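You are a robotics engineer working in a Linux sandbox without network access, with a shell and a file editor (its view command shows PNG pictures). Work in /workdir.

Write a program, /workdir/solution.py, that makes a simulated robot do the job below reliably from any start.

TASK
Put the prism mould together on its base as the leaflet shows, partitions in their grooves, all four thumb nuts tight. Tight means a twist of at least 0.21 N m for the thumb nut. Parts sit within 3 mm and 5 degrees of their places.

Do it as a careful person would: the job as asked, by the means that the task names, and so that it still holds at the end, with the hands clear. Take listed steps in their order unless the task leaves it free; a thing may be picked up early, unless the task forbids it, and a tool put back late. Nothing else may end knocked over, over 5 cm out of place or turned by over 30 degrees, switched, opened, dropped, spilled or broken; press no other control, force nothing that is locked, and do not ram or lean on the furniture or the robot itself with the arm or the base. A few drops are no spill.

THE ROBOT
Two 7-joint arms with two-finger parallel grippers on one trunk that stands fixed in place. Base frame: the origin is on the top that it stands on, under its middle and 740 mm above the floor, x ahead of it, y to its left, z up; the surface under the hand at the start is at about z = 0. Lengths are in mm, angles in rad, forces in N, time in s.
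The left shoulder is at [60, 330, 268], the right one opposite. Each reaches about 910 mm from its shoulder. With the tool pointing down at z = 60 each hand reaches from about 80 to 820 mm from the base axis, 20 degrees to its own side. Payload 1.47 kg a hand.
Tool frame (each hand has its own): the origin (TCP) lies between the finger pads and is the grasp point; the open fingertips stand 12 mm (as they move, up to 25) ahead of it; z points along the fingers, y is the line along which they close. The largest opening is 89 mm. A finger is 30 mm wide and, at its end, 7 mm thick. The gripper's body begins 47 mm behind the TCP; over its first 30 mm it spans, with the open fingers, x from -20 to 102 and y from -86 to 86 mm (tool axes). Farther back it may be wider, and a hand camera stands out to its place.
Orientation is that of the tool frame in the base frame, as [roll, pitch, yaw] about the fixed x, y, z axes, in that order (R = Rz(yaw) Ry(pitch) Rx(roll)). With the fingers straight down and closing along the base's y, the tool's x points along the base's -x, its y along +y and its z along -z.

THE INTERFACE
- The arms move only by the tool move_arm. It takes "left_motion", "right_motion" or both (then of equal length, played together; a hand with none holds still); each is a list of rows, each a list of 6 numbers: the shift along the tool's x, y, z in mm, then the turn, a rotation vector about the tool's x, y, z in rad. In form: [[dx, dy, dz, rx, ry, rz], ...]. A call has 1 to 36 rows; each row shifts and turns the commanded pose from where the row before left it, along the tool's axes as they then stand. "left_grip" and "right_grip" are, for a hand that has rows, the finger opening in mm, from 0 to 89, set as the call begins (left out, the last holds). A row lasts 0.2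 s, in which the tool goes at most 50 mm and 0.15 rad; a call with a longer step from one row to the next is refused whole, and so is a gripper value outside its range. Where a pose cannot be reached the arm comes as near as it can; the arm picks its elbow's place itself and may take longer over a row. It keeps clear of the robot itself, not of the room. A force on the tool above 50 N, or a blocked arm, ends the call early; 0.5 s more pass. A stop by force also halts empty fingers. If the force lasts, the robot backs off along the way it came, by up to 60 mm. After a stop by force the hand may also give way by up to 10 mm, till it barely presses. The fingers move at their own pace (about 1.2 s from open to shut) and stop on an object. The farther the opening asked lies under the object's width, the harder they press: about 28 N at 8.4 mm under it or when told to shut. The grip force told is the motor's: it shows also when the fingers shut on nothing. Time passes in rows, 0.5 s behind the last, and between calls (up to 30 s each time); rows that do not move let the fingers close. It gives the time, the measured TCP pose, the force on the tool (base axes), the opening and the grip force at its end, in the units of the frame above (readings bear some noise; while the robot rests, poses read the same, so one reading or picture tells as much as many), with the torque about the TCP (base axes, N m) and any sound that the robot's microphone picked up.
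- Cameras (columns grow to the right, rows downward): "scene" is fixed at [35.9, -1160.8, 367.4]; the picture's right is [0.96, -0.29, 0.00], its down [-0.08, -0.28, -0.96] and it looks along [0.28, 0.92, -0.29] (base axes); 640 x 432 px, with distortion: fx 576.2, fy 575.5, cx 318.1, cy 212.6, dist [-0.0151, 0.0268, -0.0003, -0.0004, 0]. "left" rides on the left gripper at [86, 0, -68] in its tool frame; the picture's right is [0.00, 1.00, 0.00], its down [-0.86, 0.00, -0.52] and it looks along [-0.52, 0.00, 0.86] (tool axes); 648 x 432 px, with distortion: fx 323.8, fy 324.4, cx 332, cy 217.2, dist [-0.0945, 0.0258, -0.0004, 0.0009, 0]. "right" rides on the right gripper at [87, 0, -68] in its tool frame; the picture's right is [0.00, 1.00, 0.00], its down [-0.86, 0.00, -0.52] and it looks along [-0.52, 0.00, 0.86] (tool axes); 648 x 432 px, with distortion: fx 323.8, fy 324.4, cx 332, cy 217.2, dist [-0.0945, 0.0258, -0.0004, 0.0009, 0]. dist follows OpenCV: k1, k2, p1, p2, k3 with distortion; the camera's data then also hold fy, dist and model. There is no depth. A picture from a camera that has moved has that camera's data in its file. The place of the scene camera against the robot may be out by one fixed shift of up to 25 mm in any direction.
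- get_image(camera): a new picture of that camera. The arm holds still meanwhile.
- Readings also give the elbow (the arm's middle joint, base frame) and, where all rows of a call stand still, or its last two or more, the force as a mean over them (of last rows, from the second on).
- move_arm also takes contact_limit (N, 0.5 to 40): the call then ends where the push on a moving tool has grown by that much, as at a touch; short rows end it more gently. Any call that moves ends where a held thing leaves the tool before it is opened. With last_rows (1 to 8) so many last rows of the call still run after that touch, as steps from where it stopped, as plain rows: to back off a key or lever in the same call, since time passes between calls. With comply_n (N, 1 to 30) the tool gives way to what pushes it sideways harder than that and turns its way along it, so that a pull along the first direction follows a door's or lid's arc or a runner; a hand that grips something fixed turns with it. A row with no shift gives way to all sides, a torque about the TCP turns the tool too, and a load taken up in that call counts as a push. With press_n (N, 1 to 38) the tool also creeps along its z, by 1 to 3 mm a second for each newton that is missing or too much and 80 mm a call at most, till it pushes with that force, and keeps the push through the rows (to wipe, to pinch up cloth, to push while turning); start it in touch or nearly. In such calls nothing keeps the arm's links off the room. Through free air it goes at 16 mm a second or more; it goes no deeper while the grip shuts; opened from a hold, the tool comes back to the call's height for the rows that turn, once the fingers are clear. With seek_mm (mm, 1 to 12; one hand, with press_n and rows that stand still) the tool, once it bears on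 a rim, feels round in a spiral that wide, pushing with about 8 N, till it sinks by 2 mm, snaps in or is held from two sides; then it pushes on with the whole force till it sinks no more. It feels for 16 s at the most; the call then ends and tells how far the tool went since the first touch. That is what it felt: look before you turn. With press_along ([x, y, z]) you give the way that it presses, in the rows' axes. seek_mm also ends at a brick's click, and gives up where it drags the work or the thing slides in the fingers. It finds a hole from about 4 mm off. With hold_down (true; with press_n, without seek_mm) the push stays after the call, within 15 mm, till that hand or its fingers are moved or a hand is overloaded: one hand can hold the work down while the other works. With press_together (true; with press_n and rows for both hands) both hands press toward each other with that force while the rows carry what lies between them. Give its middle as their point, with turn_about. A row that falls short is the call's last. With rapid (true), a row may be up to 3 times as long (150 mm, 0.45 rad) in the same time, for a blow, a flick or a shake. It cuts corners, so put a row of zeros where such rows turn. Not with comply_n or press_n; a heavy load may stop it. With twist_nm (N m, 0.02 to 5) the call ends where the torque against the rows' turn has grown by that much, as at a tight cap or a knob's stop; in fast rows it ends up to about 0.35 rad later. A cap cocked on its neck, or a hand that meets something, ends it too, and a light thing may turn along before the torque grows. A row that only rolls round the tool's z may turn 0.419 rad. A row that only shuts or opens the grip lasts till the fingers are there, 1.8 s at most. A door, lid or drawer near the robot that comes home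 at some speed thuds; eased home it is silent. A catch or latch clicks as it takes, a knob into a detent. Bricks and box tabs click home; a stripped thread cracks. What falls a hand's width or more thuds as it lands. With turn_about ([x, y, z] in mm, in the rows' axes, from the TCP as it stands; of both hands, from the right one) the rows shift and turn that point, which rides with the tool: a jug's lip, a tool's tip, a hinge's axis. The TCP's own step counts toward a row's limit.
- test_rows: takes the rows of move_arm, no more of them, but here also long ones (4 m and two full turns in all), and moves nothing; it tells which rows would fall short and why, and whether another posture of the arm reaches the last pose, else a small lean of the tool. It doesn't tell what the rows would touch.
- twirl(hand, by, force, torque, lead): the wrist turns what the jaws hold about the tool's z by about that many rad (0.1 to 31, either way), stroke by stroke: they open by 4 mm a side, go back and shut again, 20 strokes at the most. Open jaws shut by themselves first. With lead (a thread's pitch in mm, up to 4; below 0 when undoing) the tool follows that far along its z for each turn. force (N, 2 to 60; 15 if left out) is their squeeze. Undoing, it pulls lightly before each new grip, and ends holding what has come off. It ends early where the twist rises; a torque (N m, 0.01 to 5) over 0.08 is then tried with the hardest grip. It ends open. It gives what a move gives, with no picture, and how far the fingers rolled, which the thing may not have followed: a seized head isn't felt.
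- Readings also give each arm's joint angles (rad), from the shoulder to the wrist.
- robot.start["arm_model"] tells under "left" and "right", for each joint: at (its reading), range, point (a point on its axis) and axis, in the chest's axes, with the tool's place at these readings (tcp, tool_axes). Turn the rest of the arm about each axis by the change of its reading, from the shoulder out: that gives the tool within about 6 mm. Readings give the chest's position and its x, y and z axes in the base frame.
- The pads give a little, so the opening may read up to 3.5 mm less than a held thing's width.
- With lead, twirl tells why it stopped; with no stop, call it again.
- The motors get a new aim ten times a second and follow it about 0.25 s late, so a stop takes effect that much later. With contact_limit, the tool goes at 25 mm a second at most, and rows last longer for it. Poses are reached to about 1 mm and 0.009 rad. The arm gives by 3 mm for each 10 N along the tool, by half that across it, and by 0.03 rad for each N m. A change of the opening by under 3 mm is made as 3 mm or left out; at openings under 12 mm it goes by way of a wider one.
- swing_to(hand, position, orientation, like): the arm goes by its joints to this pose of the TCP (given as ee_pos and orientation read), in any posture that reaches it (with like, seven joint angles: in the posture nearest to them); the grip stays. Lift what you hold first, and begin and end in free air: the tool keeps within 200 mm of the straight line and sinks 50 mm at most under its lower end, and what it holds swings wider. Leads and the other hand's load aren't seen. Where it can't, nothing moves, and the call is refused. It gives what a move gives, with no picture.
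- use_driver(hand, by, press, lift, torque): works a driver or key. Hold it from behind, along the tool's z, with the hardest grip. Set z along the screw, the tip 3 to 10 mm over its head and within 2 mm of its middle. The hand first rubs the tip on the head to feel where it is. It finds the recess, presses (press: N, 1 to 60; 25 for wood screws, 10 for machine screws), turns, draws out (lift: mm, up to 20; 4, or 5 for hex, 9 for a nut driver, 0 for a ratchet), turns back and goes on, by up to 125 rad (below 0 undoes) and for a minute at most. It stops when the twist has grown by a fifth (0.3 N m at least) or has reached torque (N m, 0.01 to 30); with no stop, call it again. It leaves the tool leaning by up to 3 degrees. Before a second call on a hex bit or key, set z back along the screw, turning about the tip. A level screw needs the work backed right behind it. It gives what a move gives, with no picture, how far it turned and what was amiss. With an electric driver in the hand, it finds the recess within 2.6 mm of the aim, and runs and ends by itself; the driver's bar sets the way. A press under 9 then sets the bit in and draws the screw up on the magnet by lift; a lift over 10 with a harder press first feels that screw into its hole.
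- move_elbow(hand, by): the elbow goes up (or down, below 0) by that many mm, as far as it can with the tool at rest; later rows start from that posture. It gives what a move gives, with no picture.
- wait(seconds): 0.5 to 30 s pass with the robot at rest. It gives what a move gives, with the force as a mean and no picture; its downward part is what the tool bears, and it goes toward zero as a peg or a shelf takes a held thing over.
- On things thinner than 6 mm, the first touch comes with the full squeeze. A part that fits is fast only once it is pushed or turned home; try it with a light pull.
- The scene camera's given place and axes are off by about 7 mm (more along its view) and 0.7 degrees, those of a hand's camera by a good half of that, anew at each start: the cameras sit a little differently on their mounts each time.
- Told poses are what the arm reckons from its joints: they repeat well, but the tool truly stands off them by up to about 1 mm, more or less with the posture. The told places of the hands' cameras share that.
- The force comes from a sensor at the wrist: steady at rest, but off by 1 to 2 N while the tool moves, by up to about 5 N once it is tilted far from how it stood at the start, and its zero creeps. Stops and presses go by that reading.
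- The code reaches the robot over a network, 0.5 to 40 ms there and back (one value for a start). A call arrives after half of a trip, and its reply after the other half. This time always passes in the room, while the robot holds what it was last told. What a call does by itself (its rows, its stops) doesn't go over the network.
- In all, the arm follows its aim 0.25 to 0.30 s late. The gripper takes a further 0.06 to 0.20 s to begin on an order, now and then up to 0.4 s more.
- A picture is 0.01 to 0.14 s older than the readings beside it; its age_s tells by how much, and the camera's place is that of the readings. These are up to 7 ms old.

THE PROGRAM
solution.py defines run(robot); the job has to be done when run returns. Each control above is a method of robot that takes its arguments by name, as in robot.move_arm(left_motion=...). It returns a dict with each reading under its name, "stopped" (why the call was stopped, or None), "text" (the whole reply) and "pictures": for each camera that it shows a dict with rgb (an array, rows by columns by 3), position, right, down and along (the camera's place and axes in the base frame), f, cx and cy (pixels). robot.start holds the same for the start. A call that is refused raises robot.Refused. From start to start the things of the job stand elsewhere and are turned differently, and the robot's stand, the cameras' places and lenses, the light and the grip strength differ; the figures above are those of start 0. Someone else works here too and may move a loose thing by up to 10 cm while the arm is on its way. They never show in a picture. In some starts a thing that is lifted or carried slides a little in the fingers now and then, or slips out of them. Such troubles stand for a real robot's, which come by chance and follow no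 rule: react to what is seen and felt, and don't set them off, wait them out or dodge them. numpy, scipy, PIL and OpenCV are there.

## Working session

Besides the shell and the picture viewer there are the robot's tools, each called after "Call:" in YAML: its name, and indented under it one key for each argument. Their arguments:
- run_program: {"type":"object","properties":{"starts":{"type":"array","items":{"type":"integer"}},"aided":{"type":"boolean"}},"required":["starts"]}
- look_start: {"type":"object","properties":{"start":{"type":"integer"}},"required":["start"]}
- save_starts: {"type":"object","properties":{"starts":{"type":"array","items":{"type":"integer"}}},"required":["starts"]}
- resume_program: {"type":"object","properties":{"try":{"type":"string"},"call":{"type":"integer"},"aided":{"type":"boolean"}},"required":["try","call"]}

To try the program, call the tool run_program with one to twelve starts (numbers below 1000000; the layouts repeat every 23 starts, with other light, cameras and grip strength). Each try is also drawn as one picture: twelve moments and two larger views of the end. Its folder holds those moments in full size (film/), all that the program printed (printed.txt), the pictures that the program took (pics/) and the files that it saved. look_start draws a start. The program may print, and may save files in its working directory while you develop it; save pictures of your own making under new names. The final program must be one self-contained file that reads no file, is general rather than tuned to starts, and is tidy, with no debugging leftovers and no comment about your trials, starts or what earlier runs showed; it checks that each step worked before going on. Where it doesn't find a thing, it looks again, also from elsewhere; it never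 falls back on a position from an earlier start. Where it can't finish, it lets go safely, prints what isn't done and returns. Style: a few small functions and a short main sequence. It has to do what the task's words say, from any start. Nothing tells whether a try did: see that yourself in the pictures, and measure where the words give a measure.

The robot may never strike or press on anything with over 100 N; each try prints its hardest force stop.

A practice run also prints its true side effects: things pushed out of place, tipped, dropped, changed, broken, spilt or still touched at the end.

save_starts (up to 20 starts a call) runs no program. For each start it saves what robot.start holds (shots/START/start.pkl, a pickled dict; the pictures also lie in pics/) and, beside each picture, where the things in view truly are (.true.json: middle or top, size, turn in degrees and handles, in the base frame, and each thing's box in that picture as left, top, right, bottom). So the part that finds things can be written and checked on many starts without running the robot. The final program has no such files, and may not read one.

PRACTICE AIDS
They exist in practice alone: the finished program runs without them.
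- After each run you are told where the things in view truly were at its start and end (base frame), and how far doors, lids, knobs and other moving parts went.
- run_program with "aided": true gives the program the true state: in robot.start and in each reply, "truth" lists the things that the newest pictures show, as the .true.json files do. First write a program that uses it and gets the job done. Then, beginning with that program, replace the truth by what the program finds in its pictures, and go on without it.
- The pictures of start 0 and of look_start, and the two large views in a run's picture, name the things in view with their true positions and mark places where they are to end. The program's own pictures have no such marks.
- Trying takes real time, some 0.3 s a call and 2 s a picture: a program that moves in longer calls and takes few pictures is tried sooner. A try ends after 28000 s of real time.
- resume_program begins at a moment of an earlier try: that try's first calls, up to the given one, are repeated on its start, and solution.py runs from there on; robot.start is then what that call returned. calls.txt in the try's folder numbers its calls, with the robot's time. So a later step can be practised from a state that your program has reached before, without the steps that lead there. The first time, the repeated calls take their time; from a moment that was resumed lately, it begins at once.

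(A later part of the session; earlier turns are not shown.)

Call:
run_program:
  starts: [201,203,215,220,200,202,204,205,206,207,208,209]

```text
start 201: the program ran to its end; ended at 1415 s after 952 calls; force stops 0; side effects: none; picture: runs/035_start201/film.png
truly, at the start (base frame, mm): grooved end plate middle [164.0, -134.0, 20.0], turned -86.0 degrees; grooved end plate middle [217.0, -107.0, 20.0], turned 92.0 degrees; mould partition middle [431.0, -6.0, 20.0], turned -113.0 degrees; mould partition middle [428.0, -85.0, 20.0], turned -80.0 degrees; mould partition middle [349.0, -139.0, 20.0], turned -90.0 degrees; mould partition middle [354.0, -202.0, 20.0], turned -88.0 degrees; filling hopper middle [325.0, -640.0, 13.0], turned -98.0 degrees; spacer sleeve middle [465.0, -621.0, 13.0], turned -85.0 degrees; spacer sleeve middle [565.0, -594.0, 13.0], turned -86.0 degrees; spacer sleeve middle [525.0, -702.0, 13.0], turned -82.0 degrees; spacer sleeve middle [521.0, -644.0, 13.0], turned -107.0 degrees; thumb nut middle [84.0, -419.0, 8.0], turned -113.0 degrees; thumb nut middle [178.0, -576.0, 8.0], turned -98.0 degrees; thumb nut middle [62.0, -628.0, 8.0], turned -102.0 degrees; thumb nut middle [178.0, -767.0, 8.0], turned -124.0 degrees; leaflet middle [571.0, -350.0, 133.0], turned -92.0 degrees
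truly, at the end (base frame, mm): grooved end plate middle [395.0, -370.0, 35.0], turned 90.0 degrees; grooved end plate middle [223.0, -370.0, 35.0], turned -90.0 degrees; mould partition middle [309.0, -295.0, 35.0], turned -90.0 degrees; mould partition middle [309.0, -346.0, 35.0], turned -90.0 degrees; mould partition middle [310.0, -396.0, 35.0], turned -90.0 degrees; mould partition middle [309.0, -445.0, 35.0], turned -90.0 degrees; filling hopper middle [310.0, -370.0, 68.0], turned -90.0 degrees; spacer sleeve middle [224.0, -274.0, 74.0], turned -23.0 degrees; spacer sleeve middle [397.0, -274.0, 74.0], turned 57.0 degrees; spacer sleeve middle [395.0, -466.0, 74.0], turned -9.0 degrees; spacer sleeve middle [224.0, -465.0, 74.0], turned -110.0 degrees; thumb nut middle [396.0, -274.0, 95.0], turned -55.0 degrees; thumb nut middle [224.0, -274.0, 95.0], turned -19.0 degrees; thumb nut middle [224.0, -466.0, 95.0], turned -49.0 degrees; thumb nut middle [396.0, -466.0, 95.0], turned -66.0 degrees; leaflet middle [571.0, -350.0, 133.0], turned -92.0 degrees
DONE
real 3583 s

start 203: the program ran to its end; ended at 1470 s after 977 calls; force stops 0; side effects: none; picture: runs/035_start203/film.png
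truly, at the start (base frame, mm): grooved end plate middle [97.0, -158.0, 20.0], turned -63.0 degrees; grooved end plate middle [191.0, -132.0, 20.0], turned 92.0 degrees; mould partition middle [343.0, -32.0, 20.0], turned -99.0 degrees; mould partition middle [429.0, -91.0, 20.0], turned -81.0 degrees; mould partition middle [365.0, -227.0, 20.0], turned -87.0 degrees; mould partition middle [305.0, -168.0, 20.0], turned -88.0 degrees; filling hopper middle [328.0, -645.0, 13.0], turned -86.0 degrees; spacer sleeve middle [460.0, -604.0, 13.0], turned -93.0 degrees; spacer sleeve middle [466.0, -651.0, 13.0], turned -95.0 degrees; spacer sleeve middle [547.0, -653.0, 13.0], turned -116.0 degrees; spacer sleeve middle [498.0, -611.0, 13.0], turned -93.0 degrees; thumb nut middle [147.0, -456.0, 8.0], turned -87.0 degrees; thumb nut middle [145.0, -563.0, 8.0], turned -82.0 degrees; thumb nut middle [76.0, -579.0, 8.0], turned -55.0 degrees; thumb nut middle [174.0, -693.0, 8.0], turned -113.0 degrees; tie bolt middle [360.0, 293.0, 98.0], turned -90.0 degrees
truly, at the end (base frame, mm): grooved end plate middle [396.0, -371.0, 35.0], turned 90.0 degrees; grooved end plate middle [224.0, -371.0, 35.0], turned -90.0 degrees; mould partition middle [311.0, -345.0, 35.0], turned -90.0 degrees; mould partition middle [310.0, -396.0, 35.0], turned -90.0 degrees; mould partition middle [311.0, -296.0, 35.0], turned -90.0 degrees; mould partition middle [310.0, -446.0, 35.0], turned -90.0 degrees; filling hopper middle [310.0, -370.0, 68.0], turned -90.0 degrees; spacer sleeve middle [397.0, -274.0, 74.0], turned -54.0 degrees; thumb nut middle [396.0, -274.0, 95.0], turned -32.0 degrees; thumb nut middle [224.0, -274.0, 95.0], turned 2.0 degrees; leaflet middle [566.0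, -349.0, 133.0], turned -91.0 degrees; mould base middle [310.0, -370.0, 51.0], turned -90.0 degrees; tie bolt middle [360.0, 293.0, 98.0], turned -90.0 degrees; leaflet middle [776.0, -380.0, 133.0], turned 90.0 degrees; tie bolt middle [420.0, 293.0, 98.0], turned -90.0 degrees
Setback: the partition slipped out of the fingers.
DONE
real 3589 s

start 215: the program ran to its end; ended at 1412 s after 946 calls; force stops 0; side effects: none; picture: runs/035_start215/film.png
truly, at the start (base frame, mm): mould partition middle [368.0, -10.0, 20.0], turned -73.0 degrees; mould partition middle [479.0, -86.0, 20.0], turned -98.0 degrees; mould partition middle [368.0, -135.0, 20.0], turned -90.0 degrees; mould partition middle [376.0, -184.0, 20.0], turned -96.0 degrees; filling hopper middle [315.0, -623.0, 13.0], turned -88.0 degrees; spacer sleeve middle [449.0, -609.0, 13.0], turned -96.0 degrees; spacer sleeve middle [589.0, -612.0, 13.0], turned -81.0 degrees; spacer sleeve middle [504.0, -722.0, 13.0], turned -95.0 degrees; spacer sleeve middle [461.0, -664.0, 13.0], turned -112.0 degrees; thumb nut middle [146.0, -489.0, 8.0], turned -96.0 degrees; thumb nut middle [79.0, -550.0, 8.0], turned -63.0 degrees; thumb nut middle [153.0, -622.0, 8.0], turned -123.0 degrees; thumb nut middle [87.0, -727.0, 8.0], turned -62.0 degrees; tie bolt middle [480.0, 293.0, 98.0], turned -90.0 degrees; tie bolt middle [420.0, 293.0, 98.0], turned -90.0 degrees; leaflet middle [574.0, -343.0, 133.0], turned -90.0 degrees
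truly, at the end (base frame, mm): grooved end plate middle [396.0, -371.0, 35.0], turned 90.0 degrees; grooved end plate middle [223.0, -371.0, 35.0], turned -90.0 degrees; mould partition middle [310.0, -345.0, 35.0], turned -90.0 degrees; mould partition middle [310.0, -296.0, 35.0], turned 90.0 degrees; mould partition middle [309.0, -396.0, 35.0], turned -90.0 degrees; mould partition middle [310.0, -445.0, 35.0], turned -90.0 degrees; filling hopper middle [310.0, -371.0, 68.0], turned -90.0 degrees; spacer sleeve middle [224.0, -275.0, 74.0], turned -36.0 degrees; spacer sleeve middle [395.0, -275.0, 74.0], turned -82.0 degrees; spacer sleeve middle [395.0, -466.0, 74.0], turned -66.0 degrees; spacer sleeve middle [223.0, -466.0, 74.0], turned -113.0 degrees; thumb nut middle [224.0, -274.0, 95.0], turned -14.0 degrees; thumb nut middle [396.0, -466.0, 95.0], turned -7.0 degrees; thumb nut middle [224.0, -466.0, 95.0], turned -99.0 degrees; thumb nut middle [396.0, -274.0, 95.0], turned 20.0 degrees; leaflet middle [574.0, -343.0, 133.0], turned -90.0 degrees
Setback: the partition slipped out of the fingers.
DONE
real 3301 s

start 220: the program ran to its end; ended at 1988 s after 1336 calls; force stops 0; side effects: none; picture: runs/035_start220/film.png
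truly, at the start (base frame, mm): grooved end plate middle [725.0, 323.0, 20.0], turned 160.0 degrees; grooved end plate middle [774.0, 214.0, 20.0], turned -17.0 degrees; mould partition middle [868.0, -5.0, 20.0], turned 162.0 degrees; mould partition middle [810.0, 49.0, 20.0], turned -178.0 degrees; mould partition middle [681.0, 49.0, 20.0], turned -179.0 degrees; mould partition middle [713.0, 19.0, 20.0], turned -178.0 degrees; filling hopper middle [255.0, 61.0, 13.0], turned 179.0 degrees; spacer sleeve middle [291.0, -69.0, 13.0], turned -178.0 degrees; spacer sleeve middle [254.0, -130.0, 13.0], turned 175.0 degrees; spacer sleeve middle [249.0, -172.0, 13.0], turned -149.0 degrees; spacer sleeve middle [248.0, -77.0, 13.0], turned 180.0 degrees; thumb nut middle [486.0, 242.0, 8.0], turned -174.0 degrees; thumb nut middle [400.0, 323.0, 8.0], turned 163.0 degrees; thumb nut middle [308.0, 196.0, 8.0], turned -154.0 degrees; thumb nut middle [188.0, 285.0, 8.0], turned 150.0 degrees; leaflet middle [553.0, -170.0, 133.0], turned -177.0 degrees
truly, at the end (base frame, mm): grooved end plate middle [525.0, 197.0, 35.0], turned -171.0 degrees; grooved end plate middle [553.0, 26.0, 35.0], turned 9.0 degrees; mould partition middle [613.0, 123.0, 35.0], turned -171.0 degrees; mould partition middle [564.0, 116.0, 35.0], turned -171.0 degrees; mould partition middle [464.0, 100.0, 35.0], turned -171.0 degrees; mould partition middle [514.0, 108.0, 35.0], turned -171.0 degrees; filling hopper middle [538.0, 112.0, 68.0], turned -171.0 degrees; spacer sleeve middle [618.0, 213.0, 74.0], turned -138.0 degrees; spacer sleeve middle [457.0, 11.0, 74.0], turned 153.0 degrees; spacer sleeve middle [648.0, 42.0, 74.0], turned -179.0 degrees; spacer sleeve middle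 [429.0, 181.0, 74.0], turned -136.0 degrees; thumb nut middle [619.0, 212.0, 95.0], turned -173.0 degrees; thumb nut middle [430.0, 181.0, 95.0], turned 138.0 degrees; thumb nut middle [458.0, 11.0, 95.0], turned -179.0 degrees; thumb nut middle [647.0, 43.0, 95.0], turned -142.0 degrees; mould base middle [538.0, 112.0, 51.0], turned -171.0 degrees
Setback: the fingers met something on the way to the partition.
Setback: the fingers met something on the way to the partition.
Setback: the fingers met something on the way to the partition.
DONE
real 4396 s

start 200: the program ran to its end; ended at 1312 s after 879 calls; force stops 0; side effects: none; picture: runs/035_start200/film.png
truly, at the start (base frame, mm): grooved end plate middle [144.0, -153.0, 20.0], turned -86.0 degrees; grooved end plate middle [218.0, -87.0, 20.0], turned 108.0 degrees; mould partition middle [388.0, 4.0, 20.0], turned -84.0 degrees; mould partition middle [376.0, -79.0, 20.0], turned -102.0 degrees; mould partition middle [374.0, -143.0, 20.0], turned -88.0 degrees; mould partition middle [330.0, -218.0, 20.0], turned -93.0 degrees; filling hopper middle [332.0, -680.0, 13.0], turned -86.0 degrees; spacer sleeve middle [382.0, -540.0, 13.0], turned -102.0 degrees; spacer sleeve middle [507.0, -666.0, 13.0], turned -125.0 degrees; spacer sleeve middle [482.0, -738.0, 13.0], turned -77.0 degrees; spacer sleeve middle [468.0, -658.0, 13.0], turned -104.0 degrees; thumb nut middle [155.0, -452.0, 8.0], turned -118.0 degrees; thumb nut middle [84.0, -550.0, 8.0], turned -116.0 degrees; thumb nut middle [176.0, -595.0, 8.0], turned -102.0 degrees; thumb nut middle [71.0, -657.0, 8.0], turned -56.0 degrees; tie bolt middle [480.0, 293.0, 98.0], turned -90.0 degrees
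truly, at the end (base frame, mm): grooved end plate middle [224.0, -370.0, 35.0], turned -90.0 degrees; grooved end plate middle [396.0, -370.0, 35.0], turned 90.0 degrees; mould partition middle [310.0, -295.0, 35.0], turned -90.0 degrees; mould partition middle [309.0, -345.0, 35.0], turned -90.0 degrees; mould partition middle [310.0, -395.0, 35.0], turned -90.0 degrees; mould partition middle [310.0, -445.0, 35.0], turned 90.0 degrees; filling hopper middle [309.0, -371.0, 68.0], turned -90.0 degrees; spacer sleeve middle [224.0, -274.0, 74.0], turned -41.0 degrees; spacer sleeve middle [395.0, -274.0, 74.0], turned -10.0 degrees; thumb nut middle [396.0, -274.0, 95.0], turned -63.0 degrees; thumb nut middle [224.0, -274.0, 95.0], turned -24.0 degrees; leaflet middle [579.0, -350.0, 133.0], turned -90.0 degrees; mould base middle [310.0, -370.0, 51.0], turned -90.0 degrees; tie bolt middle [360.0, 293.0, 98.0], turned -90.0 degrees; leaflet middle [776.0, -380.0, 133.0], turned 90.0 degrees; tie bolt middle [420.0, 293.0, 98.0], turned -90.0 degrees
DONE
real 3122 s

start 202: the program ran to its end; ended at 1420 s after 976 calls; force stops 0; side effects: none; picture: runs/035_start202/film.png
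truly, at the start (base frame, mm): grooved end plate middle [83.0, -135.0, 20.0], turned -104.0 degrees; grooved end plate middle [160.0, -112.0, 20.0], turned 92.0 degrees; mould partition middle [327.0, 1.0, 20.0], turned -74.0 degrees; mould partition middle [375.0, -60.0, 20.0], turned -94.0 degrees; mould partition middle [367.0, -142.0, 20.0], turned -89.0 degrees; mould partition middle [272.0, -182.0, 20.0], turned -88.0 degrees; filling hopper middle [319.0, -633.0, 13.0], turned -92.0 degrees; spacer sleeve middle [445.0, -618.0, 13.0], turned -87.0 degrees; spacer sleeve middle [517.0, -649.0, 13.0], turned -75.0 degrees; spacer sleeve middle [491.0, -729.0, 13.0], turned -63.0 degrees; spacer sleeve middle [467.0, -685.0, 13.0], turned -93.0 degrees; thumb nut middle [116.0, -548.0, 8.0], turned -91.0 degrees; thumb nut middle [175.0, -568.0, 8.0], turned -85.0 degrees; thumb nut middle [106.0, -605.0, 8.0], turned -109.0 degrees; thumb nut middle [220.0, -776.0, 8.0], turned -86.0 degrees; tie bolt middle [420.0, 293.0, 98.0], turned -90.0 degrees
truly, at the end (base frame, mm): grooved end plate middle [396.0, -370.0, 35.0], turned 90.0 degrees; grooved end plate middle [224.0, -370.0, 35.0], turned -90.0 degrees; mould partition middle [309.0, -295.0, 35.0], turned -90.0 degrees; mould partition middle [309.0, -345.0, 35.0], turned -90.0 degrees; mould partition middle [310.0, -395.0, 35.0], turned -90.0 degrees; mould partition middle [310.0, -445.0, 35.0], turned -90.0 degrees; filling hopper middle [309.0, -370.0, 68.0], turned -90.0 degrees; spacer sleeve middle [396.0, -465.0, 74.0], turned -24.0 degrees; spacer sleeve middle [397.0, -274.0, 74.0], turned -10.0 degrees; thumb nut middle [224.0, -274.0, 95.0], turned -2.0 degrees; thumb nut middle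 [396.0, -466.0, 95.0], turned -48.0 degrees; thumb nut middle [396.0, -274.0, 95.0], turned -1.0 degrees; leaflet middle [565.0, -363.0, 133.0], turned -91.0 degrees; mould base middle [310.0, -370.0, 51.0], turned -90.0 degrees; tie bolt middle [360.0, 293.0, 98.0], turned -90.0 degrees; leaflet middle [776.0, -380.0, 133.0], turned 90.0 degrees
Setback: the partition slipped out of the fingers.
DONE
real 3459 s

start 204: the program ran to its end; ended at 1608 s after 1089 calls; force stops 0; side effects: none; picture: runs/035_start204/film.png
truly, at the start (base frame, mm): grooved end plate middle [156.0, -107.0, 20.0], turned -79.0 degrees; grooved end plate middle [241.0, -88.0, 20.0], turned 96.0 degrees; mould partition middle [394.0, 11.0, 20.0], turned -128.0 degrees; mould partition middle [407.0, -82.0, 20.0], turned -100.0 degrees; mould partition middle [379.0, -219.0, 20.0], turned -90.0 degrees; mould partition middle [364.0, -159.0, 20.0], turned -73.0 degrees; filling hopper middle [321.0, -648.0, 13.0], turned -95.0 degrees; spacer sleeve middle [472.0, -614.0, 13.0], turned -80.0 degrees; spacer sleeve middle [530.0, -641.0, 13.0], turned -100.0 degrees; spacer sleeve middle [492.0, -721.0, 13.0], turned -65.0 degrees; spacer sleeve middle [476.0, -657.0, 13.0], turned -82.0 degrees; thumb nut middle [86.0, -451.0, 8.0], turned -84.0 degrees; thumb nut middle [138.0, -540.0, 8.0], turned -111.0 degrees; thumb nut middle [71.0, -636.0, 8.0], turned -56.0 degrees; thumb nut middle [177.0, -629.0, 8.0], turned -66.0 degrees; tie bolt middle [420.0, 293.0, 98.0], turned -90.0 degrees
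truly, at the end (base frame, mm): grooved end plate middle [224.0, -370.0, 35.0], turned -90.0 degrees; grooved end plate middle [396.0, -370.0, 35.0], turned 90.0 degrees; mould partition middle [310.0, -295.0, 35.0], turned -90.0 degrees; mould partition middle [310.0, -346.0, 35.0], turned -90.0 degrees; mould partition middle [310.0, -396.0, 35.0], turned 90.0 degrees; mould partition middle [310.0, -445.0, 35.0], turned -90.0 degrees; filling hopper middle [310.0, -371.0, 68.0], turned -90.0 degrees; spacer sleeve middle [224.0, -274.0, 74.0], turned -38.0 degrees; spacer sleeve middle [396.0, -467.0, 74.0], turned -71.0 degrees; spacer sleeve middle [396.0, -275.0, 74.0], turned -7.0 degrees; spacer sleeve middle [223.0, -466.0, 74.0], turned -21.0 degrees; thumb nut middle [396.0, -274.0, 95.0], turned -1.0 degrees; thumb nut middle [224.0, -274.0, 95.0], turned -30.0 degrees; thumb nut middle [396.0, -466.0, 95.0], turned 2.0 degrees; thumb nut middle [224.0, -466.0, 95.0], turned -39.0 degrees; leaflet middle [576.0, -366.0, 133.0], turned -90.0 degrees
Setback: the thumb nut slipped out of the fingers.
DONE
real 3808 s

start 205: the program ran to its end; ended at 1544 s after 1030 calls; force stops 0; side effects: none; picture: runs/035_start205/film.png
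truly, at the start (base frame, mm): grooved end plate middle [240.0, -109.0, 20.0], turned 87.0 degrees; mould partition middle [483.0, -27.0, 20.0], turned -97.0 degrees; mould partition middle [433.0, -99.0, 20.0], turned -89.0 degrees; mould partition middle [355.0, -144.0, 20.0], turned -87.0 degrees; mould partition middle [377.0, -202.0, 20.0], turned -78.0 degrees; filling hopper middle [323.0, -648.0, 13.0], turned -92.0 degrees; spacer sleeve middle [473.0, -612.0, 13.0], turned -85.0 degrees; spacer sleeve middle [463.0, -667.0, 13.0], turned -84.0 degrees; spacer sleeve middle [508.0, -731.0, 13.0], turned -77.0 degrees; spacer sleeve middle [523.0, -600.0, 13.0], turned -92.0 degrees; thumb nut middle [179.0, -554.0, 8.0], turned -95.0 degrees; thumb nut middle [108.0, -567.0, 8.0], turned -88.0 degrees; thumb nut middle [105.0, -637.0, 8.0], turned -76.0 degrees; thumb nut middle [157.0, -714.0, 8.0], turned -70.0 degrees; tie bolt middle [480.0, 293.0, 98.0], turned -90.0 degrees; tie bolt middle [420.0, 293.0, 98.0], turned -90.0 degrees
truly, at the end (base frame, mm): grooved end plate middle [396.0, -370.0, 35.0], turned 90.0 degrees; grooved end plate middle [224.0, -370.0, 35.0], turned -90.0 degrees; mould partition middle [311.0, -295.0, 35.0], turned -90.0 degrees; mould partition middle [311.0, -345.0, 35.0], turned -90.0 degrees; mould partition middle [311.0, -395.0, 35.0], turned -90.0 degrees; mould partition middle [311.0, -445.0, 35.0], turned -90.0 degrees; filling hopper middle [310.0, -371.0, 68.0], turned -90.0 degrees; spacer sleeve middle [225.0, -274.0, 74.0], turned -26.0 degrees; spacer sleeve middle [224.0, -467.0, 74.0], turned -23.0 degrees; spacer sleeve middle [397.0, -274.0, 74.0], turned -9.0 degrees; spacer sleeve middle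 [396.0, -466.0, 74.0], turned -71.0 degrees; thumb nut middle [224.0, -274.0, 95.0], turned -11.0 degrees; thumb nut middle [224.0, -466.0, 95.0], turned -82.0 degrees; thumb nut middle [396.0, -466.0, 95.0], turned -18.0 degrees; thumb nut middle [396.0, -274.0, 95.0], turned 12.0 degrees; leaflet middle [579.0, -350.0, 133.0], turned -90.0 degrees
Setback: the partition slipped out of the fingers.
Setback: the partition slipped out of the fingers.
DONE
real 3462 s

start 206: the program ran to its end; ended at 1665 s after 1139 calls; force stops 0; side effects: none; picture: runs/035_start206/film.png
truly, at the start (base frame, mm): grooved end plate middle [182.0, -69.0, 20.0], turned -104.0 degrees; mould partition middle [366.0, -35.0, 20.0], turned -84.0 degrees; mould partition middle [399.0, -88.0, 20.0], turned -93.0 degrees; mould partition middle [378.0, -136.0, 20.0], turned -86.0 degrees; mould partition middle [380.0, -193.0, 20.0], turned -88.0 degrees; filling hopper middle [340.0, -633.0, 13.0], turned -89.0 degrees; spacer sleeve middle [443.0, -494.0, 13.0], turned -94.0 degrees; spacer sleeve middle [473.0, -603.0, 13.0], turned -76.0 degrees; spacer sleeve middle [473.0, -727.0, 13.0], turned -55.0 degrees; spacer sleeve middle [535.0, -626.0, 13.0], turned -84.0 degrees; thumb nut middle [153.0, -524.0, 8.0], turned -85.0 degrees; thumb nut middle [87.0, -531.0, 8.0], turned -92.0 degrees; thumb nut middle [188.0, -647.0, 8.0], turned -78.0 degrees; thumb nut middle [88.0, -628.0, 8.0], turned -124.0 degrees; tie bolt middle [480.0, 293.0, 98.0], turned -90.0 degrees; tie bolt middle [420.0, 293.0, 98.0], turned -90.0 degrees
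truly, at the end (base frame, mm): grooved end plate middle [223.0, -370.0, 35.0], turned -90.0 degrees; grooved end plate middle [396.0, -370.0, 35.0], turned 90.0 degrees; mould partition middle [311.0, -295.0, 35.0], turned -90.0 degrees; mould partition middle [309.0, -345.0, 35.0], turned -90.0 degrees; mould partition middle [309.0, -395.0, 35.0], turned -90.0 degrees; mould partition middle [308.0, -445.0, 35.0], turned -90.0 degrees; filling hopper middle [310.0, -370.0, 68.0], turned -90.0 degrees; spacer sleeve middle [224.0, -273.0, 74.0], turned -65.0 degrees; spacer sleeve middle [225.0, -466.0, 74.0], turned -78.0 degrees; spacer sleeve middle [396.0, -466.0, 74.0], turned -26.0 degrees; spacer sleeve middle [395.0, -274.0, 74.0], turned -86.0 degrees; thumb nut middle [396.0, -274.0, 95.0], turned -171.0 degrees; thumb nut middle [224.0, -274.0, 95.0], turned -11.0 degrees; thumb nut middle [224.0, -466.0, 95.0], turned -55.0 degrees; thumb nut middle [396.0, -466.0, 95.0], turned -71.0 degrees; leaflet middle [579.0, -350.0, 133.0], turned -90.0 degrees
Setback: the end plate slipped out of the fingers.
Setback: the sleeve is not where it was.
Setback: the thumb nut slipped out of the fingers.
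DONE
real 4024 s

start 207: the program ran to its end; ended at 1500 s after 982 calls; force stops 0; side effects: none; picture: runs/035_start207/film.png
truly, at the start (base frame, mm): grooved end plate middle [171.0, -158.0, 20.0], turned -88.0 degrees; grooved end plate middle [244.0, -36.0, 20.0], turned 82.0 degrees; mould partition middle [380.0, 30.0, 20.0], turned -94.0 degrees; mould partition middle [425.0, -41.0, 20.0], turned -85.0 degrees; mould partition middle [373.0, -86.0, 20.0], turned -96.0 degrees; mould partition middle [383.0, -137.0, 20.0], turned -95.0 degrees; filling hopper middle [338.0, -582.0, 13.0], turned -88.0 degrees; spacer sleeve middle [469.0, -567.0, 13.0], turned -101.0 degrees; spacer sleeve middle [550.0, -549.0, 13.0], turned -77.0 degrees; spacer sleeve middle [499.0, -618.0, 13.0], turned -89.0 degrees; spacer sleeve middle [511.0, -559.0, 13.0], turned -96.0 degrees; thumb nut middle [85.0, -440.0, 8.0], turned -81.0 degrees; thumb nut middle [178.0, -566.0, 8.0], turned -58.0 degrees; thumb nut middle [182.0, -489.0, 8.0], turned -69.0 degrees; thumb nut middle [85.0, -597.0, 8.0], turned -112.0 degrees; leaflet middle [579.0, -300.0, 133.0], turned -90.0 degrees
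truly, at the end (base frame, mm): grooved end plate middle [224.0, -320.0, 35.0], turned -90.0 degrees; grooved end plate middle [396.0, -320.0, 35.0], turned 90.0 degrees; mould partition middle [310.0, -245.0, 35.0], turned -90.0 degrees; mould partition middle [309.0, -295.0, 35.0], turned -90.0 degrees; mould partition middle [309.0, -345.0, 35.0], turned -90.0 degrees; mould partition middle [309.0, -395.0, 35.0], turned -90.0 degrees; filling hopper middle [310.0, -321.0, 68.0], turned -90.0 degrees; spacer sleeve middle [225.0, -224.0, 74.0], turned -40.0 degrees; spacer sleeve middle [396.0, -224.0, 74.0], turned 72.0 degrees; spacer sleeve middle [224.0, -417.0, 74.0], turned -90.0 degrees; spacer sleeve middle [395.0, -416.0, 74.0], turned -36.0 degrees; thumb nut middle [396.0, -224.0, 95.0], turned -22.0 degrees; thumb nut middle [224.0, -416.0, 95.0], turned -3.0 degrees; thumb nut middle [224.0, -224.0, 95.0], turned 15.0 degrees; thumb nut middle [396.0, -416.0, 95.0], turned -52.0 degrees; leaflet middle [579.0, -300.0, 133.0], turned -90.0 degrees
Setback: the end plate slipped out of the fingers.
DONE
real 3478 s

start 208: the program ran to its end; ended at 1815 s after 1204 calls; force stops 0; side effects: none; picture: runs/035_start208/film.png
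truly, at the start (base frame, mm): mould partition middle [360.0, -14.0, 20.0], turned -94.0 degrees; mould partition middle [372.0, -85.0, 20.0], turned -100.0 degrees; mould partition middle [381.0, -141.0, 20.0], turned -89.0 degrees; mould partition middle [376.0, -184.0, 20.0], turned -92.0 degrees; filling hopper middle [324.0, -665.0, 13.0], turned -95.0 degrees; spacer sleeve middle [481.0, -607.0, 13.0], turned -87.0 degrees; spacer sleeve middle [506.0, -682.0, 13.0], turned -95.0 degrees; spacer sleeve middle [481.0, -749.0, 13.0], turned -90.0 degrees; spacer sleeve middle [539.0, -596.0, 13.0], turned -65.0 degrees; thumb nut middle [137.0, -503.0, 8.0], turned -127.0 degrees; thumb nut middle [79.0, -515.0, 8.0], turned -121.0 degrees; thumb nut middle [175.0, -665.0, 8.0], turned -111.0 degrees; thumb nut middle [70.0, -625.0, 8.0], turned -118.0 degrees; tie bolt middle [360.0, 293.0, 98.0], turned -90.0 degrees; tie bolt middle [420.0, 293.0, 98.0], turned -90.0 degrees; tie bolt middle [480.0, 293.0, 98.0], turned -90.0 degrees
truly, at the end (base frame, mm): grooved end plate middle [395.0, -370.0, 35.0], turned 90.0 degrees; grooved end plate middle [223.0, -370.0, 35.0], turned -90.0 degrees; mould partition middle [309.0, -295.0, 35.0], turned -90.0 degrees; mould partition middle [310.0, -345.0, 35.0], turned -90.0 degrees; mould partition middle [309.0, -395.0, 35.0], turned -90.0 degrees; mould partition middle [309.0, -445.0, 35.0], turned -90.0 degrees; filling hopper middle [311.0, -370.0, 68.0], turned -90.0 degrees; spacer sleeve middle [223.0, -275.0, 74.0], turned 6.0 degrees; spacer sleeve middle [224.0, -466.0, 74.0], turned -98.0 degrees; spacer sleeve middle [395.0, -466.0, 74.0], turned -60.0 degrees; spacer sleeve middle [396.0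, -274.0, 74.0], turned 83.0 degrees; thumb nut middle [396.0, -274.0, 95.0], turned -108.0 degrees; thumb nut middle [224.0, -274.0, 95.0], turned -39.0 degrees; thumb nut middle [224.0, -466.0, 95.0], turned -138.0 degrees; thumb nut middle [396.0, -466.0, 95.0], turned -63.0 degrees; leaflet middle [579.0, -350.0, 133.0], turned -90.0 degrees
Setback: the end plate slipped out of the fingers.
Setback: the thumb nut slipped out of the fingers.
Setback: the thumb nut slipped out of the fingers.
Setback: the thumb nut is not where it was.
Setback: the thumb nut is not where it was.
DONE
real 3933 s

start 209: the program ran to its end; ended at 1566 s after 1044 calls; force stops 0; side effects: none; picture: runs/035_start209/film.png
truly, at the start (base frame, mm): grooved end plate middle [175.0, -68.0, 20.0], turned -88.0 degrees; grooved end plate middle [226.0, -47.0, 20.0], turned 86.0 degrees; mould partition middle [399.0, 56.0, 20.0], turned -99.0 degrees; mould partition middle [392.0, -26.0, 20.0], turned -86.0 degrees; mould partition middle [349.0, -102.0, 20.0], turned -87.0 degrees; mould partition middle [369.0, -159.0, 20.0], turned -97.0 degrees; filling hopper middle [334.0, -591.0, 13.0], turned -85.0 degrees; spacer sleeve middle [483.0, -507.0, 13.0], turned -97.0 degrees; spacer sleeve middle [520.0, -519.0, 13.0], turned -96.0 degrees; spacer sleeve middle [504.0, -676.0, 13.0], turned -117.0 degrees; spacer sleeve middle [531.0, -588.0, 13.0], turned -71.0 degrees; thumb nut middle [165.0, -450.0, 8.0], turned -104.0 degrees; thumb nut middle [119.0, -548.0, 8.0], turned -107.0 degrees; thumb nut middle [184.0, -628.0, 8.0], turned -90.0 degrees; thumb nut middle [151.0, -709.0, 8.0], turned -95.0 degrees; leaflet middle [568.0, -267.0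, 133.0], turned -91.0 degrees
truly, at the end (base frame, mm): grooved end plate middle [224.0, -320.0, 35.0], turned -90.0 degrees; grooved end plate middle [396.0, -320.0, 35.0], turned 90.0 degrees; mould partition middle [310.0, -245.0, 35.0], turned -90.0 degrees; mould partition middle [310.0, -344.0, 35.0], turned -90.0 degrees; mould partition middle [310.0, -395.0, 35.0], turned -90.0 degrees; mould partition middle [310.0, -294.0, 35.0], turned 90.0 degrees; filling hopper middle [310.0, -320.0, 68.0], turned -90.0 degrees; spacer sleeve middle [224.0, -225.0, 74.0], turned -38.0 degrees; spacer sleeve middle [396.0, -224.0, 74.0], turned -52.0 degrees; spacer sleeve middle [395.0, -416.0, 74.0], turned -38.0 degrees; thumb nut middle [396.0, -416.0, 95.0], turned -93.0 degrees; thumb nut middle [224.0, -224.0, 95.0], turned -21.0 degrees; thumb nut middle [224.0, -416.0, 95.0], turned -35.0 degrees; thumb nut middle [396.0, -224.0, 95.0], turned -9.0 degrees; leaflet middle [568.0, -267.0, 133.0], turned -91.0 degrees; mould base middle [310.0, -320.0, 51.0], turned -90.0 degrees
Setback: the end plate slipped out of the fingers.
Setback: the partition slipped out of the fingers.
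DONE
real 3624 s
```

```bash
cd /workdir && for d in runs/035_*; do echo "== $d"; grep -h "snug" $d/log.txt | sed 's/.*snug//' | awk '{print NF, $(NF-2), $(NF-1), $NF}' | tr '\n' ';'; echo; grep -c "short by" $d/log.txt; grep -h "TROUBLE\|test\|REFUSED" $d/log.txt | cut -c1-200; done
```

```text
== runs/035_start200
6 0.31 0.4 ];8 0.21 0.24 0.32];8 -0. 0.22 0.37];8 0.02 0.23 0.35];
0
== runs/035_start201
14 0.23 0.3 0.32];14 0.16 0.31 0.39];9 0.24 0.29 0.34];16 0.28 0.31 0.34];
0
== runs/035_start202
8 0.05 0.29 0.36];10 -0.02 0.25 0.35];13 0.04 0.25 0.32];7 0.17 0.03 0.38];
0
[v30 c142] TROUBLE the partition slipped out of the fingers [ 280. -181.   95.] 237.00 
== runs/035_start203
18 0.24 0.28 0.37];6 0.06 0.15 0.32];5 0.08 0.19 0.34];9 0.2 0.28 0.38];
0
[v41 c223] TROUBLE the partition slipped out of the fingers [ 358. -227.  117.] 352.30 
== runs/035_start204
18 0.26 0.31 0.36];10 0.2 0.27 0.32];6 0.02 0.18 0.35];18 0.25 0.26 0.39];
0
[v82 c614] TROUBLE the thumb nut slipped out of the fingers [ 223. -467.  167.] 889.40 
== runs/035_start205
11 0.23 0.27 0.34];16 0.2 0.3 0.39];3 [0. 0.26 0.38];4 0.27 0.24 0.42];
0
[v33 c188] TROUBLE the partition slipped out of the fingers [492. -28. 124.] 289.40 
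[v46 c235] TROUBLE the partition slipped out of the fingers [491. -26. 112.] 356.60 
== runs/035_start206
11 0.28 0.29 0.37];16 0.26 0.31 0.43];12 0.3 0.4 ];14 0.14 0.2 0.32];
0
[v13 c50] TROUBLE the end plate slipped out of the fingers [182. -75. 104.] 86.70 
[v57 c314] TROUBLE the sleeve is not where it was [ 473. -623.   98.] 470.70 
[v82 c447] TROUBLE the thumb nut slipped out of the fingers [ 153. -529.   94.] 660.90 
== runs/035_start207
12 0.25 0.28 0.32];8 0.26 0.3 0.34];6 0.18 0.26 0.33];6 0.07 0.19 0.32];
0
[v17 c76] TROUBLE the end plate slipped out of the fingers [275. -56. 164.] 133.20 
== runs/035_start208
10 0.17 0.28 0.34];15 0.21 0.29 0.36];9 0.24 0.31 0.32];13 0.13 0.22 0.33];
0
[v13 c48] TROUBLE the end plate slipped out of the fingers [ 302. -320.  162.] 91.80 
[v70 c414] TROUBLE the thumb nut slipped out of the fingers [ 152. -534.  137.] 640.00 
[v88 c597] TROUBLE the thumb nut slipped out of the fingers [ 182. -656.  153.] 912.40 
[v100 c638] TROUBLE the thumb nut is not where it was [ 306. -535.   94.] 983.70 
[v112 c679] TROUBLE the thumb nut is not where it was [ 304. -552.   82.] 1052.60 
== runs/035_start209
14 0.19 0.25 0.32];9 0.02 0.2 0.34];8 0.22 0.25 0.35];10 0.22 0.25 0.32];
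0
[v17 c78] TROUBLE the end plate slipped out of the fingers [224. -52. 144.] 133.30 
[v43 c210] TROUBLE the partition slipped out of the fingers [ 355. -101.  109.] 351.70 
   swing right REFUSED [ 0.87 -0.81 -0.88  1.96  2.47 -1.11 -2.06] [ 524. -448.  513.] dev 1.51 dq 1.51 t 0.0
== runs/035_start215
12 0.25 0.28 0.37];10 0.29 0.28 0.39];9 0.16 0.28 0.32];12 0.3 0.3 0.42];
0
[v33 c188] TROUBLE the partition slipped out of the fingers [473. -86. 103.] 297.90 
== runs/035_start220
5 0.27 0.3 0.38];11 0.04 0.22 0.33];7 0.3 0.29 0.35];4 0.22 0.2 0.33];
0
[v30 c151] TROUBLE the fingers met something on the way to the partition [714.  31.  58.] 261.70 
[v37 c179] TROUBLE the fingers met something on the way to the partition [714.  30.  52.] 311.10 
[v44 c207] TROUBLE the fingers met something on the way to the partition [714.  29.  49.] 362.20 
   swing left REFUSED [ 0.77  0.4   0.69  1.67 -0.59  1.35 -0.99] [458.  45. 284.] dev 0.51 dq 0.51 t 0.0
   swing left REFUSED [ 0.77  0.4   0.69  1.67 -0.59  1.35 -0.99] [423. 149. 328.] dev 0.51 dq 0.51 t 0.0
   swing left REFUSED [ 0.77  0.4   0.69  1.67 -0.59  1.35 -0.99] [ 333. -118.  280.] dev 0.49 dq 0.49 t 0.0
   swing left REFUSED [ 0.77  0.4   0.69  1.67 -0.59  1.35 -0.99] [ 328. -250.  390.] dev 0.52 dq 0.52 t 0.0
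   swing left REFUSED [ 0.77  0.4   0.69  1.67 -0.59  1.35 -0.99] [ 380. -143.  265.] dev 0.46 dq 0.46 t 0.0
   swing left REFUSED [ 0.77  0.4   0.69  1.67 -0.59  1.35 -0.99] [ 228. -196.  415.] dev 0.64 dq 0.64 t 0.0
   swing left REFUSED [ 0.77  0.4   0.69  1.67 -0.59  1.35 -0.99] [269. -16. 335.] dev 0.65 dq 0.65 t 0.0
   swing left REFUSED [ 0.77  0.4   0.69  1.67 -0.59  1.35 -0.99] [167. -90. 396.] dev 0.62 dq 0.62 t 0.0
   swing left REFUSED [ 0.77  0.4   0.69  1.67 -0.59  1.35 -0.99] [316.  60. 280.] dev 0.58 dq 0.58 t 0.0
   swing left REFUSED [ 0.77  0.4   0.69  1.67 -0.59  1.35 -0.99] [300. 126. 378.] dev 0.81 dq 0.81 t 0.0
   swing left REFUSED [ 0.77  0.4   0.69  1.67 -0.59  1.35 -0.99] [449.  23. 393.] dev 0.88 dq 0.88 t 0.0
   swing left REFUSED [ 0.77  0.4   0.69  1.67 -0.59  1.35 -0.99] [434. -70. 601.] dev 0.87 dq 0.87 t 0.0
   swing left REFUSED [ 0.77  0.4   0.69  1.67 -0.59  1.35 -0.99] [ 277. -204.  761.] dev 0.88 dq 0.88 t 0.0
   swing left REFUSED [ 0.77  0.4   0.69  1.67 -0.59  1.35 -0.99] [ 187. -167.  271.] dev 0.77 dq 0.77 t 0.0
   swing left REFUSED [ 0.77  0.4   0.69  1.67 -0.59  1.35 -0.99] [460. -51. 385.] dev 0.63 dq 0.63 t 0.0
   swing left REFUSED [ 0.77  0.4   0.69  1.67 -0.59  1.35 -0.99] [549. 206. 355.] dev 0.80 dq 0.80 t 0.0
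   swing left REFUSED [ 0.77  0.4   0.69  1.67 -0.59  1.35 -0.99] [ 336. -121.  416.] dev 0.96 dq 0.96 t 0.0
   swing left REFUSED [ 0.77  0.4   0.69  1.67 -0.59  1.35 -0.99] [ 340. -280.  296.] dev 0.83 dq 0.83 t 0.0
   swing left REFUSED [ 0.77  0.4   0.69  1.67 -0.59  1.35 -0.99] [265. -47. 557.] dev 0.86 dq 0.86 t 0.0
   swing left REFUSED [ 0.77  0.4   0.69  1.67 -0.59  1.35 -0.99] [545.  40. 423.] dev 1.01 dq 1.01 t 0.0
   swing left REFUSED [ 0.77  0.4   0.69  1.67 -0.59  1.35 -0.99] [421. -24. 478.] dev 0.61 dq 0.61 t 0.0
   swing left REFUSED [ 0.77  0.4   0.69  1.67 -0.59  1.35 -0.99] [ 333. -104.  394.] dev 0.26 dq 0.26 t 0.0
   swing left REFUSED [ 0.77  0.4   0.69  1.67 -0.59  1.35 -0.99] [452.  86. 299.] dev 0.43 dq 0.43 t 0.0
   swing left REFUSED [ 0.77  0.4   0.69  1.67 -0.59  1.35 -0.99] [354.  81. 300.] dev 0.41 dq 0.41 t 0.0
   swing left REFUSED [ 0.77  0.4   0.69  1.67 -0.59  1.35 -0.99] [297.  18. 315.] dev 0.43 dq 0.43 t 0.0
   swing left REFUSED [ 0.77  0.4   0.69  1.67 -0.59  1.35 -0.99] [354. -16. 428.] dev 0.44 dq 0.44 t 0.0
   swing left REFUSED [ 0.77  0.4   0.69  1.67 -0.59  1.35 -0.99] [412.  19. 433.] dev 0.60 dq 0.60 t 0.0
   swing left REFUSED [ 0.77  0.4   0.69  1.67 -0.59  1.35 -0.99] [411. 118. 296.] dev 0.52 dq 0.52 t 0.0
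   swing left REFUSED [ 0.77  0.4   0.69  1.67 -0.59  1.35 -0.99] [436. 116. 392.] dev 0.63 dq 0.63 t 0.0
   swing left REFUSED [ 0.77  0.4   0.69  1.67 -0.59  1.35 -0.99] [ 293. -302.  350.] dev 0.56 dq 0.56 t 0.0
   swing left REFUSED [ 0.77  0.4   0.69  1.67 -0.59  1.35 -0.99] [ 187. -144.  397.] dev 0.36 dq 0.36 t 0.0
   swing left REFUSED [ 0.77  0.4   0.69  1.67 -0.59  1.35 -0.99] [ 332. -154.  335.] dev 0.37 dq 0.37 t 0.0
   swing left REFUSED [ 0.77  0.4   0.69  1.67 -0.59  1.35 -0.99] [214. -78. 416.] dev 0.57 dq 0.57 t 0.0
   swing left REFUSED [ 0.77  0.4   0.69  1.67 -0.59  1.35 -0.99] [448. -27. 293.] dev 0.54 dq 0.54 t 0.0
   swing left REFUSED [ 0.77  0.4   0.69  1.67 -0.59  1.35 -0.99] [532. 225. 402.] dev 0.65 dq 0.65 t 0.0
   swing left REFUSED [ 0.77  0.4   0.69  1.67 -0.59  1.35 -0.99] [ 408. -176.  611.] dev 0.65 dq 0.65 t 0.0
   swing left REFUSED [ 0.77  0.4   0.69  1.67 -0.59  1.35 -0.99] [ 424. -138.  446.] dev 0.76 dq 0.76 t 0.0
   swing left REFUSED [ 0.77  0.4   0.69  1.67 -0.59  1.35 -0.99] [416.  73. 348.] dev 0.86 dq 0.86 t 0.0
   swing left REFUSED [ 0.77  0.4   0.69  1.67 -0.59  1.35 -0.99] [286. -51. 463.] dev 0.75 dq 0.75 t 0.0
   swing left REFUSED [ 0.77  0.4   0.69  1.67 -0.59  1.35 -0.99] [391.  12. 547.] dev 0.99 dq 0.99 t 0.0
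   swing left REFUSED [ 0.77  0.4   0.69  1.67 -0.59  1.35 -0.99] [335. -74. 401.] dev 1.11 dq 1.11 t 0.0
   swing left REFUSED [ 0.77  0.4   0.69  1.67 -0.59  1.35 -0.99] [496.  77. 402.] dev 0.91 dq 0.91 t 0.0
   swing left REFUSED [ 0.77  0.4   0.69  1.67 -0.59  1.35 -0.99] [531. 192. 379.] dev 0.99 dq 0.99 t 0.0
   swing left REFUSED [ 0.77  0.4   0.69  1.67 -0.59  1.35 -0.99] [ 412. -204.  643.] dev 0.63 dq 0.63 t 0.0
   swing left REFUSED [ 0.77  0.4   0.69  1.67 -0.59  1.35 -0.99] [ 391. -158.  548.] dev 0.61 dq 0.61 t 0.0
   swing left REFUSED [ 0.77  0.4   0.69  1.67 -0.59  1.35 -0.99] [468. 238. 330.] dev 0.94 dq 0.94 t 0.0
   swing left REFUSED [ 0.77  0.4   0.69  1.67 -0.59  1.35 -0.99] [462. -10. 459.] dev 0.94 dq 0.94 t 0.0
   swing left REFUSED [ 0.77  0.4   0.69  1.67 -0.59  1.35 -0.99] [550. 236. 646.] dev 1.12 dq 1.12 t 0.0
   swing left REFUSED [ 0.77  0.4   0.69  1.67 -0.59  1.35 -0.99] [535.  34. 545.] dev 1.04 dq 1.04 t 0.0
   swing left REFUSED [ 0.77  0.4   0.69  1.67 -0.59  1.35 -0.99] [505. -51. 662.] dev 0.93 dq 0.93 t 0.0
   swing left REFUSED [ 0.77  0.4   0.69  1.67 -0.59  1.35 -0.99] [324. -92. 413.] dev 0.80 dq 0.80 t 0.0
   swing left REFUSED [ 0.77  0.4   0.69  1.67 -0.59  1.35 -0.99] [504. 292. 347.] dev 0.99 dq 0.99 t 0.0
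   swing left REFUSED [ 0.77  0.4   0.69  1.67 -0.59  1.35 -0.99] [531. 113. 295.] dev 1.14 dq 1.14 t 0.0
   swing left REFUSED [ 0.77  0.4   0.69  1.67 -0.59  1.35 -0.99] [340.  68. 403.] dev 1.24 dq 1.24 t 0.0
   swing left REFUSED [ 0.77  0.4   0.69  1.67 -0.59  1.35 -0.99] [ 344. -171.  380.] dev 1.19 dq 1.19 t 0.0
   swing left REFUSED [ 0.77  0.4   0.69  1.67 -0.59  1.35 -0.99] [440. -83. 390.] dev 1.20 dq 1.20 t 0.0
   swing left REFUSED [ 0.77  0.4   0.69  1.67 -0.59  1.35 -0.99] [530.  71. 742.] dev 1.29 dq 1.29 t 0.0
   swing left REFUSED [ 0.77  0.4   0.69  1.67 -0.59  1.35 -0.99] [527.  59. 270.] dev 1.43 dq 1.43 t 0.0
   swing left REFUSED [ 0.77  0.4   0.69  1.67 -0.59  1.35 -0.99] [398. -38. 417.] dev 0.58 dq 0.58 t 0.0
   swing left REFUSED [ 0.77  0.4   0.69  1.67 -0.59  1.35 -0.99] [ 258. -128.  383.] dev 0.46 dq 0.46 t 0.0
   swing left REFUSED [ 0.77  0.4   0.69  1.67 -0.59  1.35 -0.99] [ 336. -122.  358.] dev 0.47 dq 0.47 t 0.0
   swing left REFUSED [ 0.77  0.4   0.69  1.67 -0.59  1.35 -0.99] [572. -39. 364.] dev 0.38 dq 0.38 t 0.0
   swing left REFUSED [ 0.77  0.4   0.69  1.67 -0.59  1.35 -0.99] [372.  10. 315.] dev 0.61 dq 0.61 t 0.0
   swing left REFUSED [ 0.77  0.4   0.69  1.67 -0.59  1.35 -0.99] [409.  78. 372.] dev 0.57 dq 0.57 t 0.0
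   swing left REFUSED [ 0.77  0.4   0.69  1.67 -0.59  1.35 -0.99] [319.  21. 381.] dev 0.60 dq 0.60 t 0.0
   swing left REFUSED [ 0.77  0.4   0.69  1.67 -0.59  1.35 -0.99] [484.  39. 302.] dev 0.69 dq 0.69 t 0.0
   swing left REFUSED [ 0.77  0.4   0.69  1.67 -0.59  1.35 -0.99] [ 250. -248.  372.] dev 0.72 dq 0.72 t 0.0
   swing left REFUSED [ 0.77  0.4   0.69  1.67 -0.59  1.35 -0.99] [ 225. -150.  356.] dev 0.91 dq 0.91 t 0.0
   swing left REFUSED [ 0.77  0.4   0.69  1.67 -0.59  1.35 -0.99] [462. -41. 372.] dev 1.10 dq 1.10 t 0.0
   swing left REFUSED [ 0.77  0.4   0.69  1.67 -0.59  1.35 -0.99] [544. 267. 272.] dev 0.97 dq 0.97 t 0.0
   swing left REFUSED [ 0.77  0.4   0.69  1.67 -0.59  1.35 -0.99] [219. -69. 330.] dev 0.78 dq 0.78 t 0.0
   swing left REFUSED [ 0.77  0.4   0.69  1.67 -0.59  1.35 -0.99] [433. 144. 362.] dev 0.74 dq 0.74 t 0.0
   swing left REFUSED [ 0.77  0.4   0.69  1.67 -0.59  1.35 -0.99] [422. -73. 450.] dev 0.74 dq 0.74 t 0.0
   swing left REFUSED [ 0.77  0.4   0.69  1.67 -0.59  1.35 -0.99] [ 399. -182.  392.] dev 0.93 dq 0.93 t 0.0
   swing left REFUSED [ 0.77  0.4   0.69  1.67 -0.59  1.35 -0.99] [390. -92. 471.] dev 0.95 dq 0.95 t 0.0
   swing left REFUSED [ 0.77  0.4   0.69  1.67 -0.59  1.35 -0.99] [494. 315. 404.] dev 0.97 dq 0.97 t 0.0
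   swing left REFUSED [ 0.77  0.4   0.69  1.67 -0.59  1.35 -0.99] [413. 124. 341.] dev 1.13 dq 1.13 t 0.0
   swing left REFUSED [ 0.77  0.4   0.69  1.67 -0.59  1.35 -0.99] [203.  76. 400.] dev 0.91 dq 0.91 t 0.0
   swing left REFUSED [ 0.77  0.4   0.69  1.67 -0.59  1.35 -0.99] [510. 155. 376.] dev 1.18 dq 1.18 t 0.0
   swing left REFUSED [ 0.77  0.4   0.69  1.67 -0.59  1.35 -0.99] [539. 112. 407.] dev 1.45 dq 1.45 t 0.0
   swing left REFUSED [ 0.77  0.4   0.69  1.67 -0.59  1.35 -0.99] [ 278. -126.  283.] dev 1.15 dq 1.15 t 0.0
   swing left REFUSED [ 0.77  0.4   0.69  1.67 -0.59  1.35 -0.99] [389. -74. 344.] dev 1.44 dq 1.44 t 0.0
   swing left REFUSED [ 0.77  0.4   0.69  1.67 -0.59  1.35 -0.99] [484. 143. 278.] dev 1.26 dq 1.26 t 0.0
   swing left REFUSED [ 0.77  0.4   0.69  1.67 -0.59  1.35 -0.99] [541. 286. 426.] dev 1.32 dq 1.32 t 0.0
   swing left REFUSED [ 0.77  0.4   0.69  1.67 -0.59  1.35 -0.99] [386. 419. 345.] dev 1.31 dq 1.31 t 0.0
```

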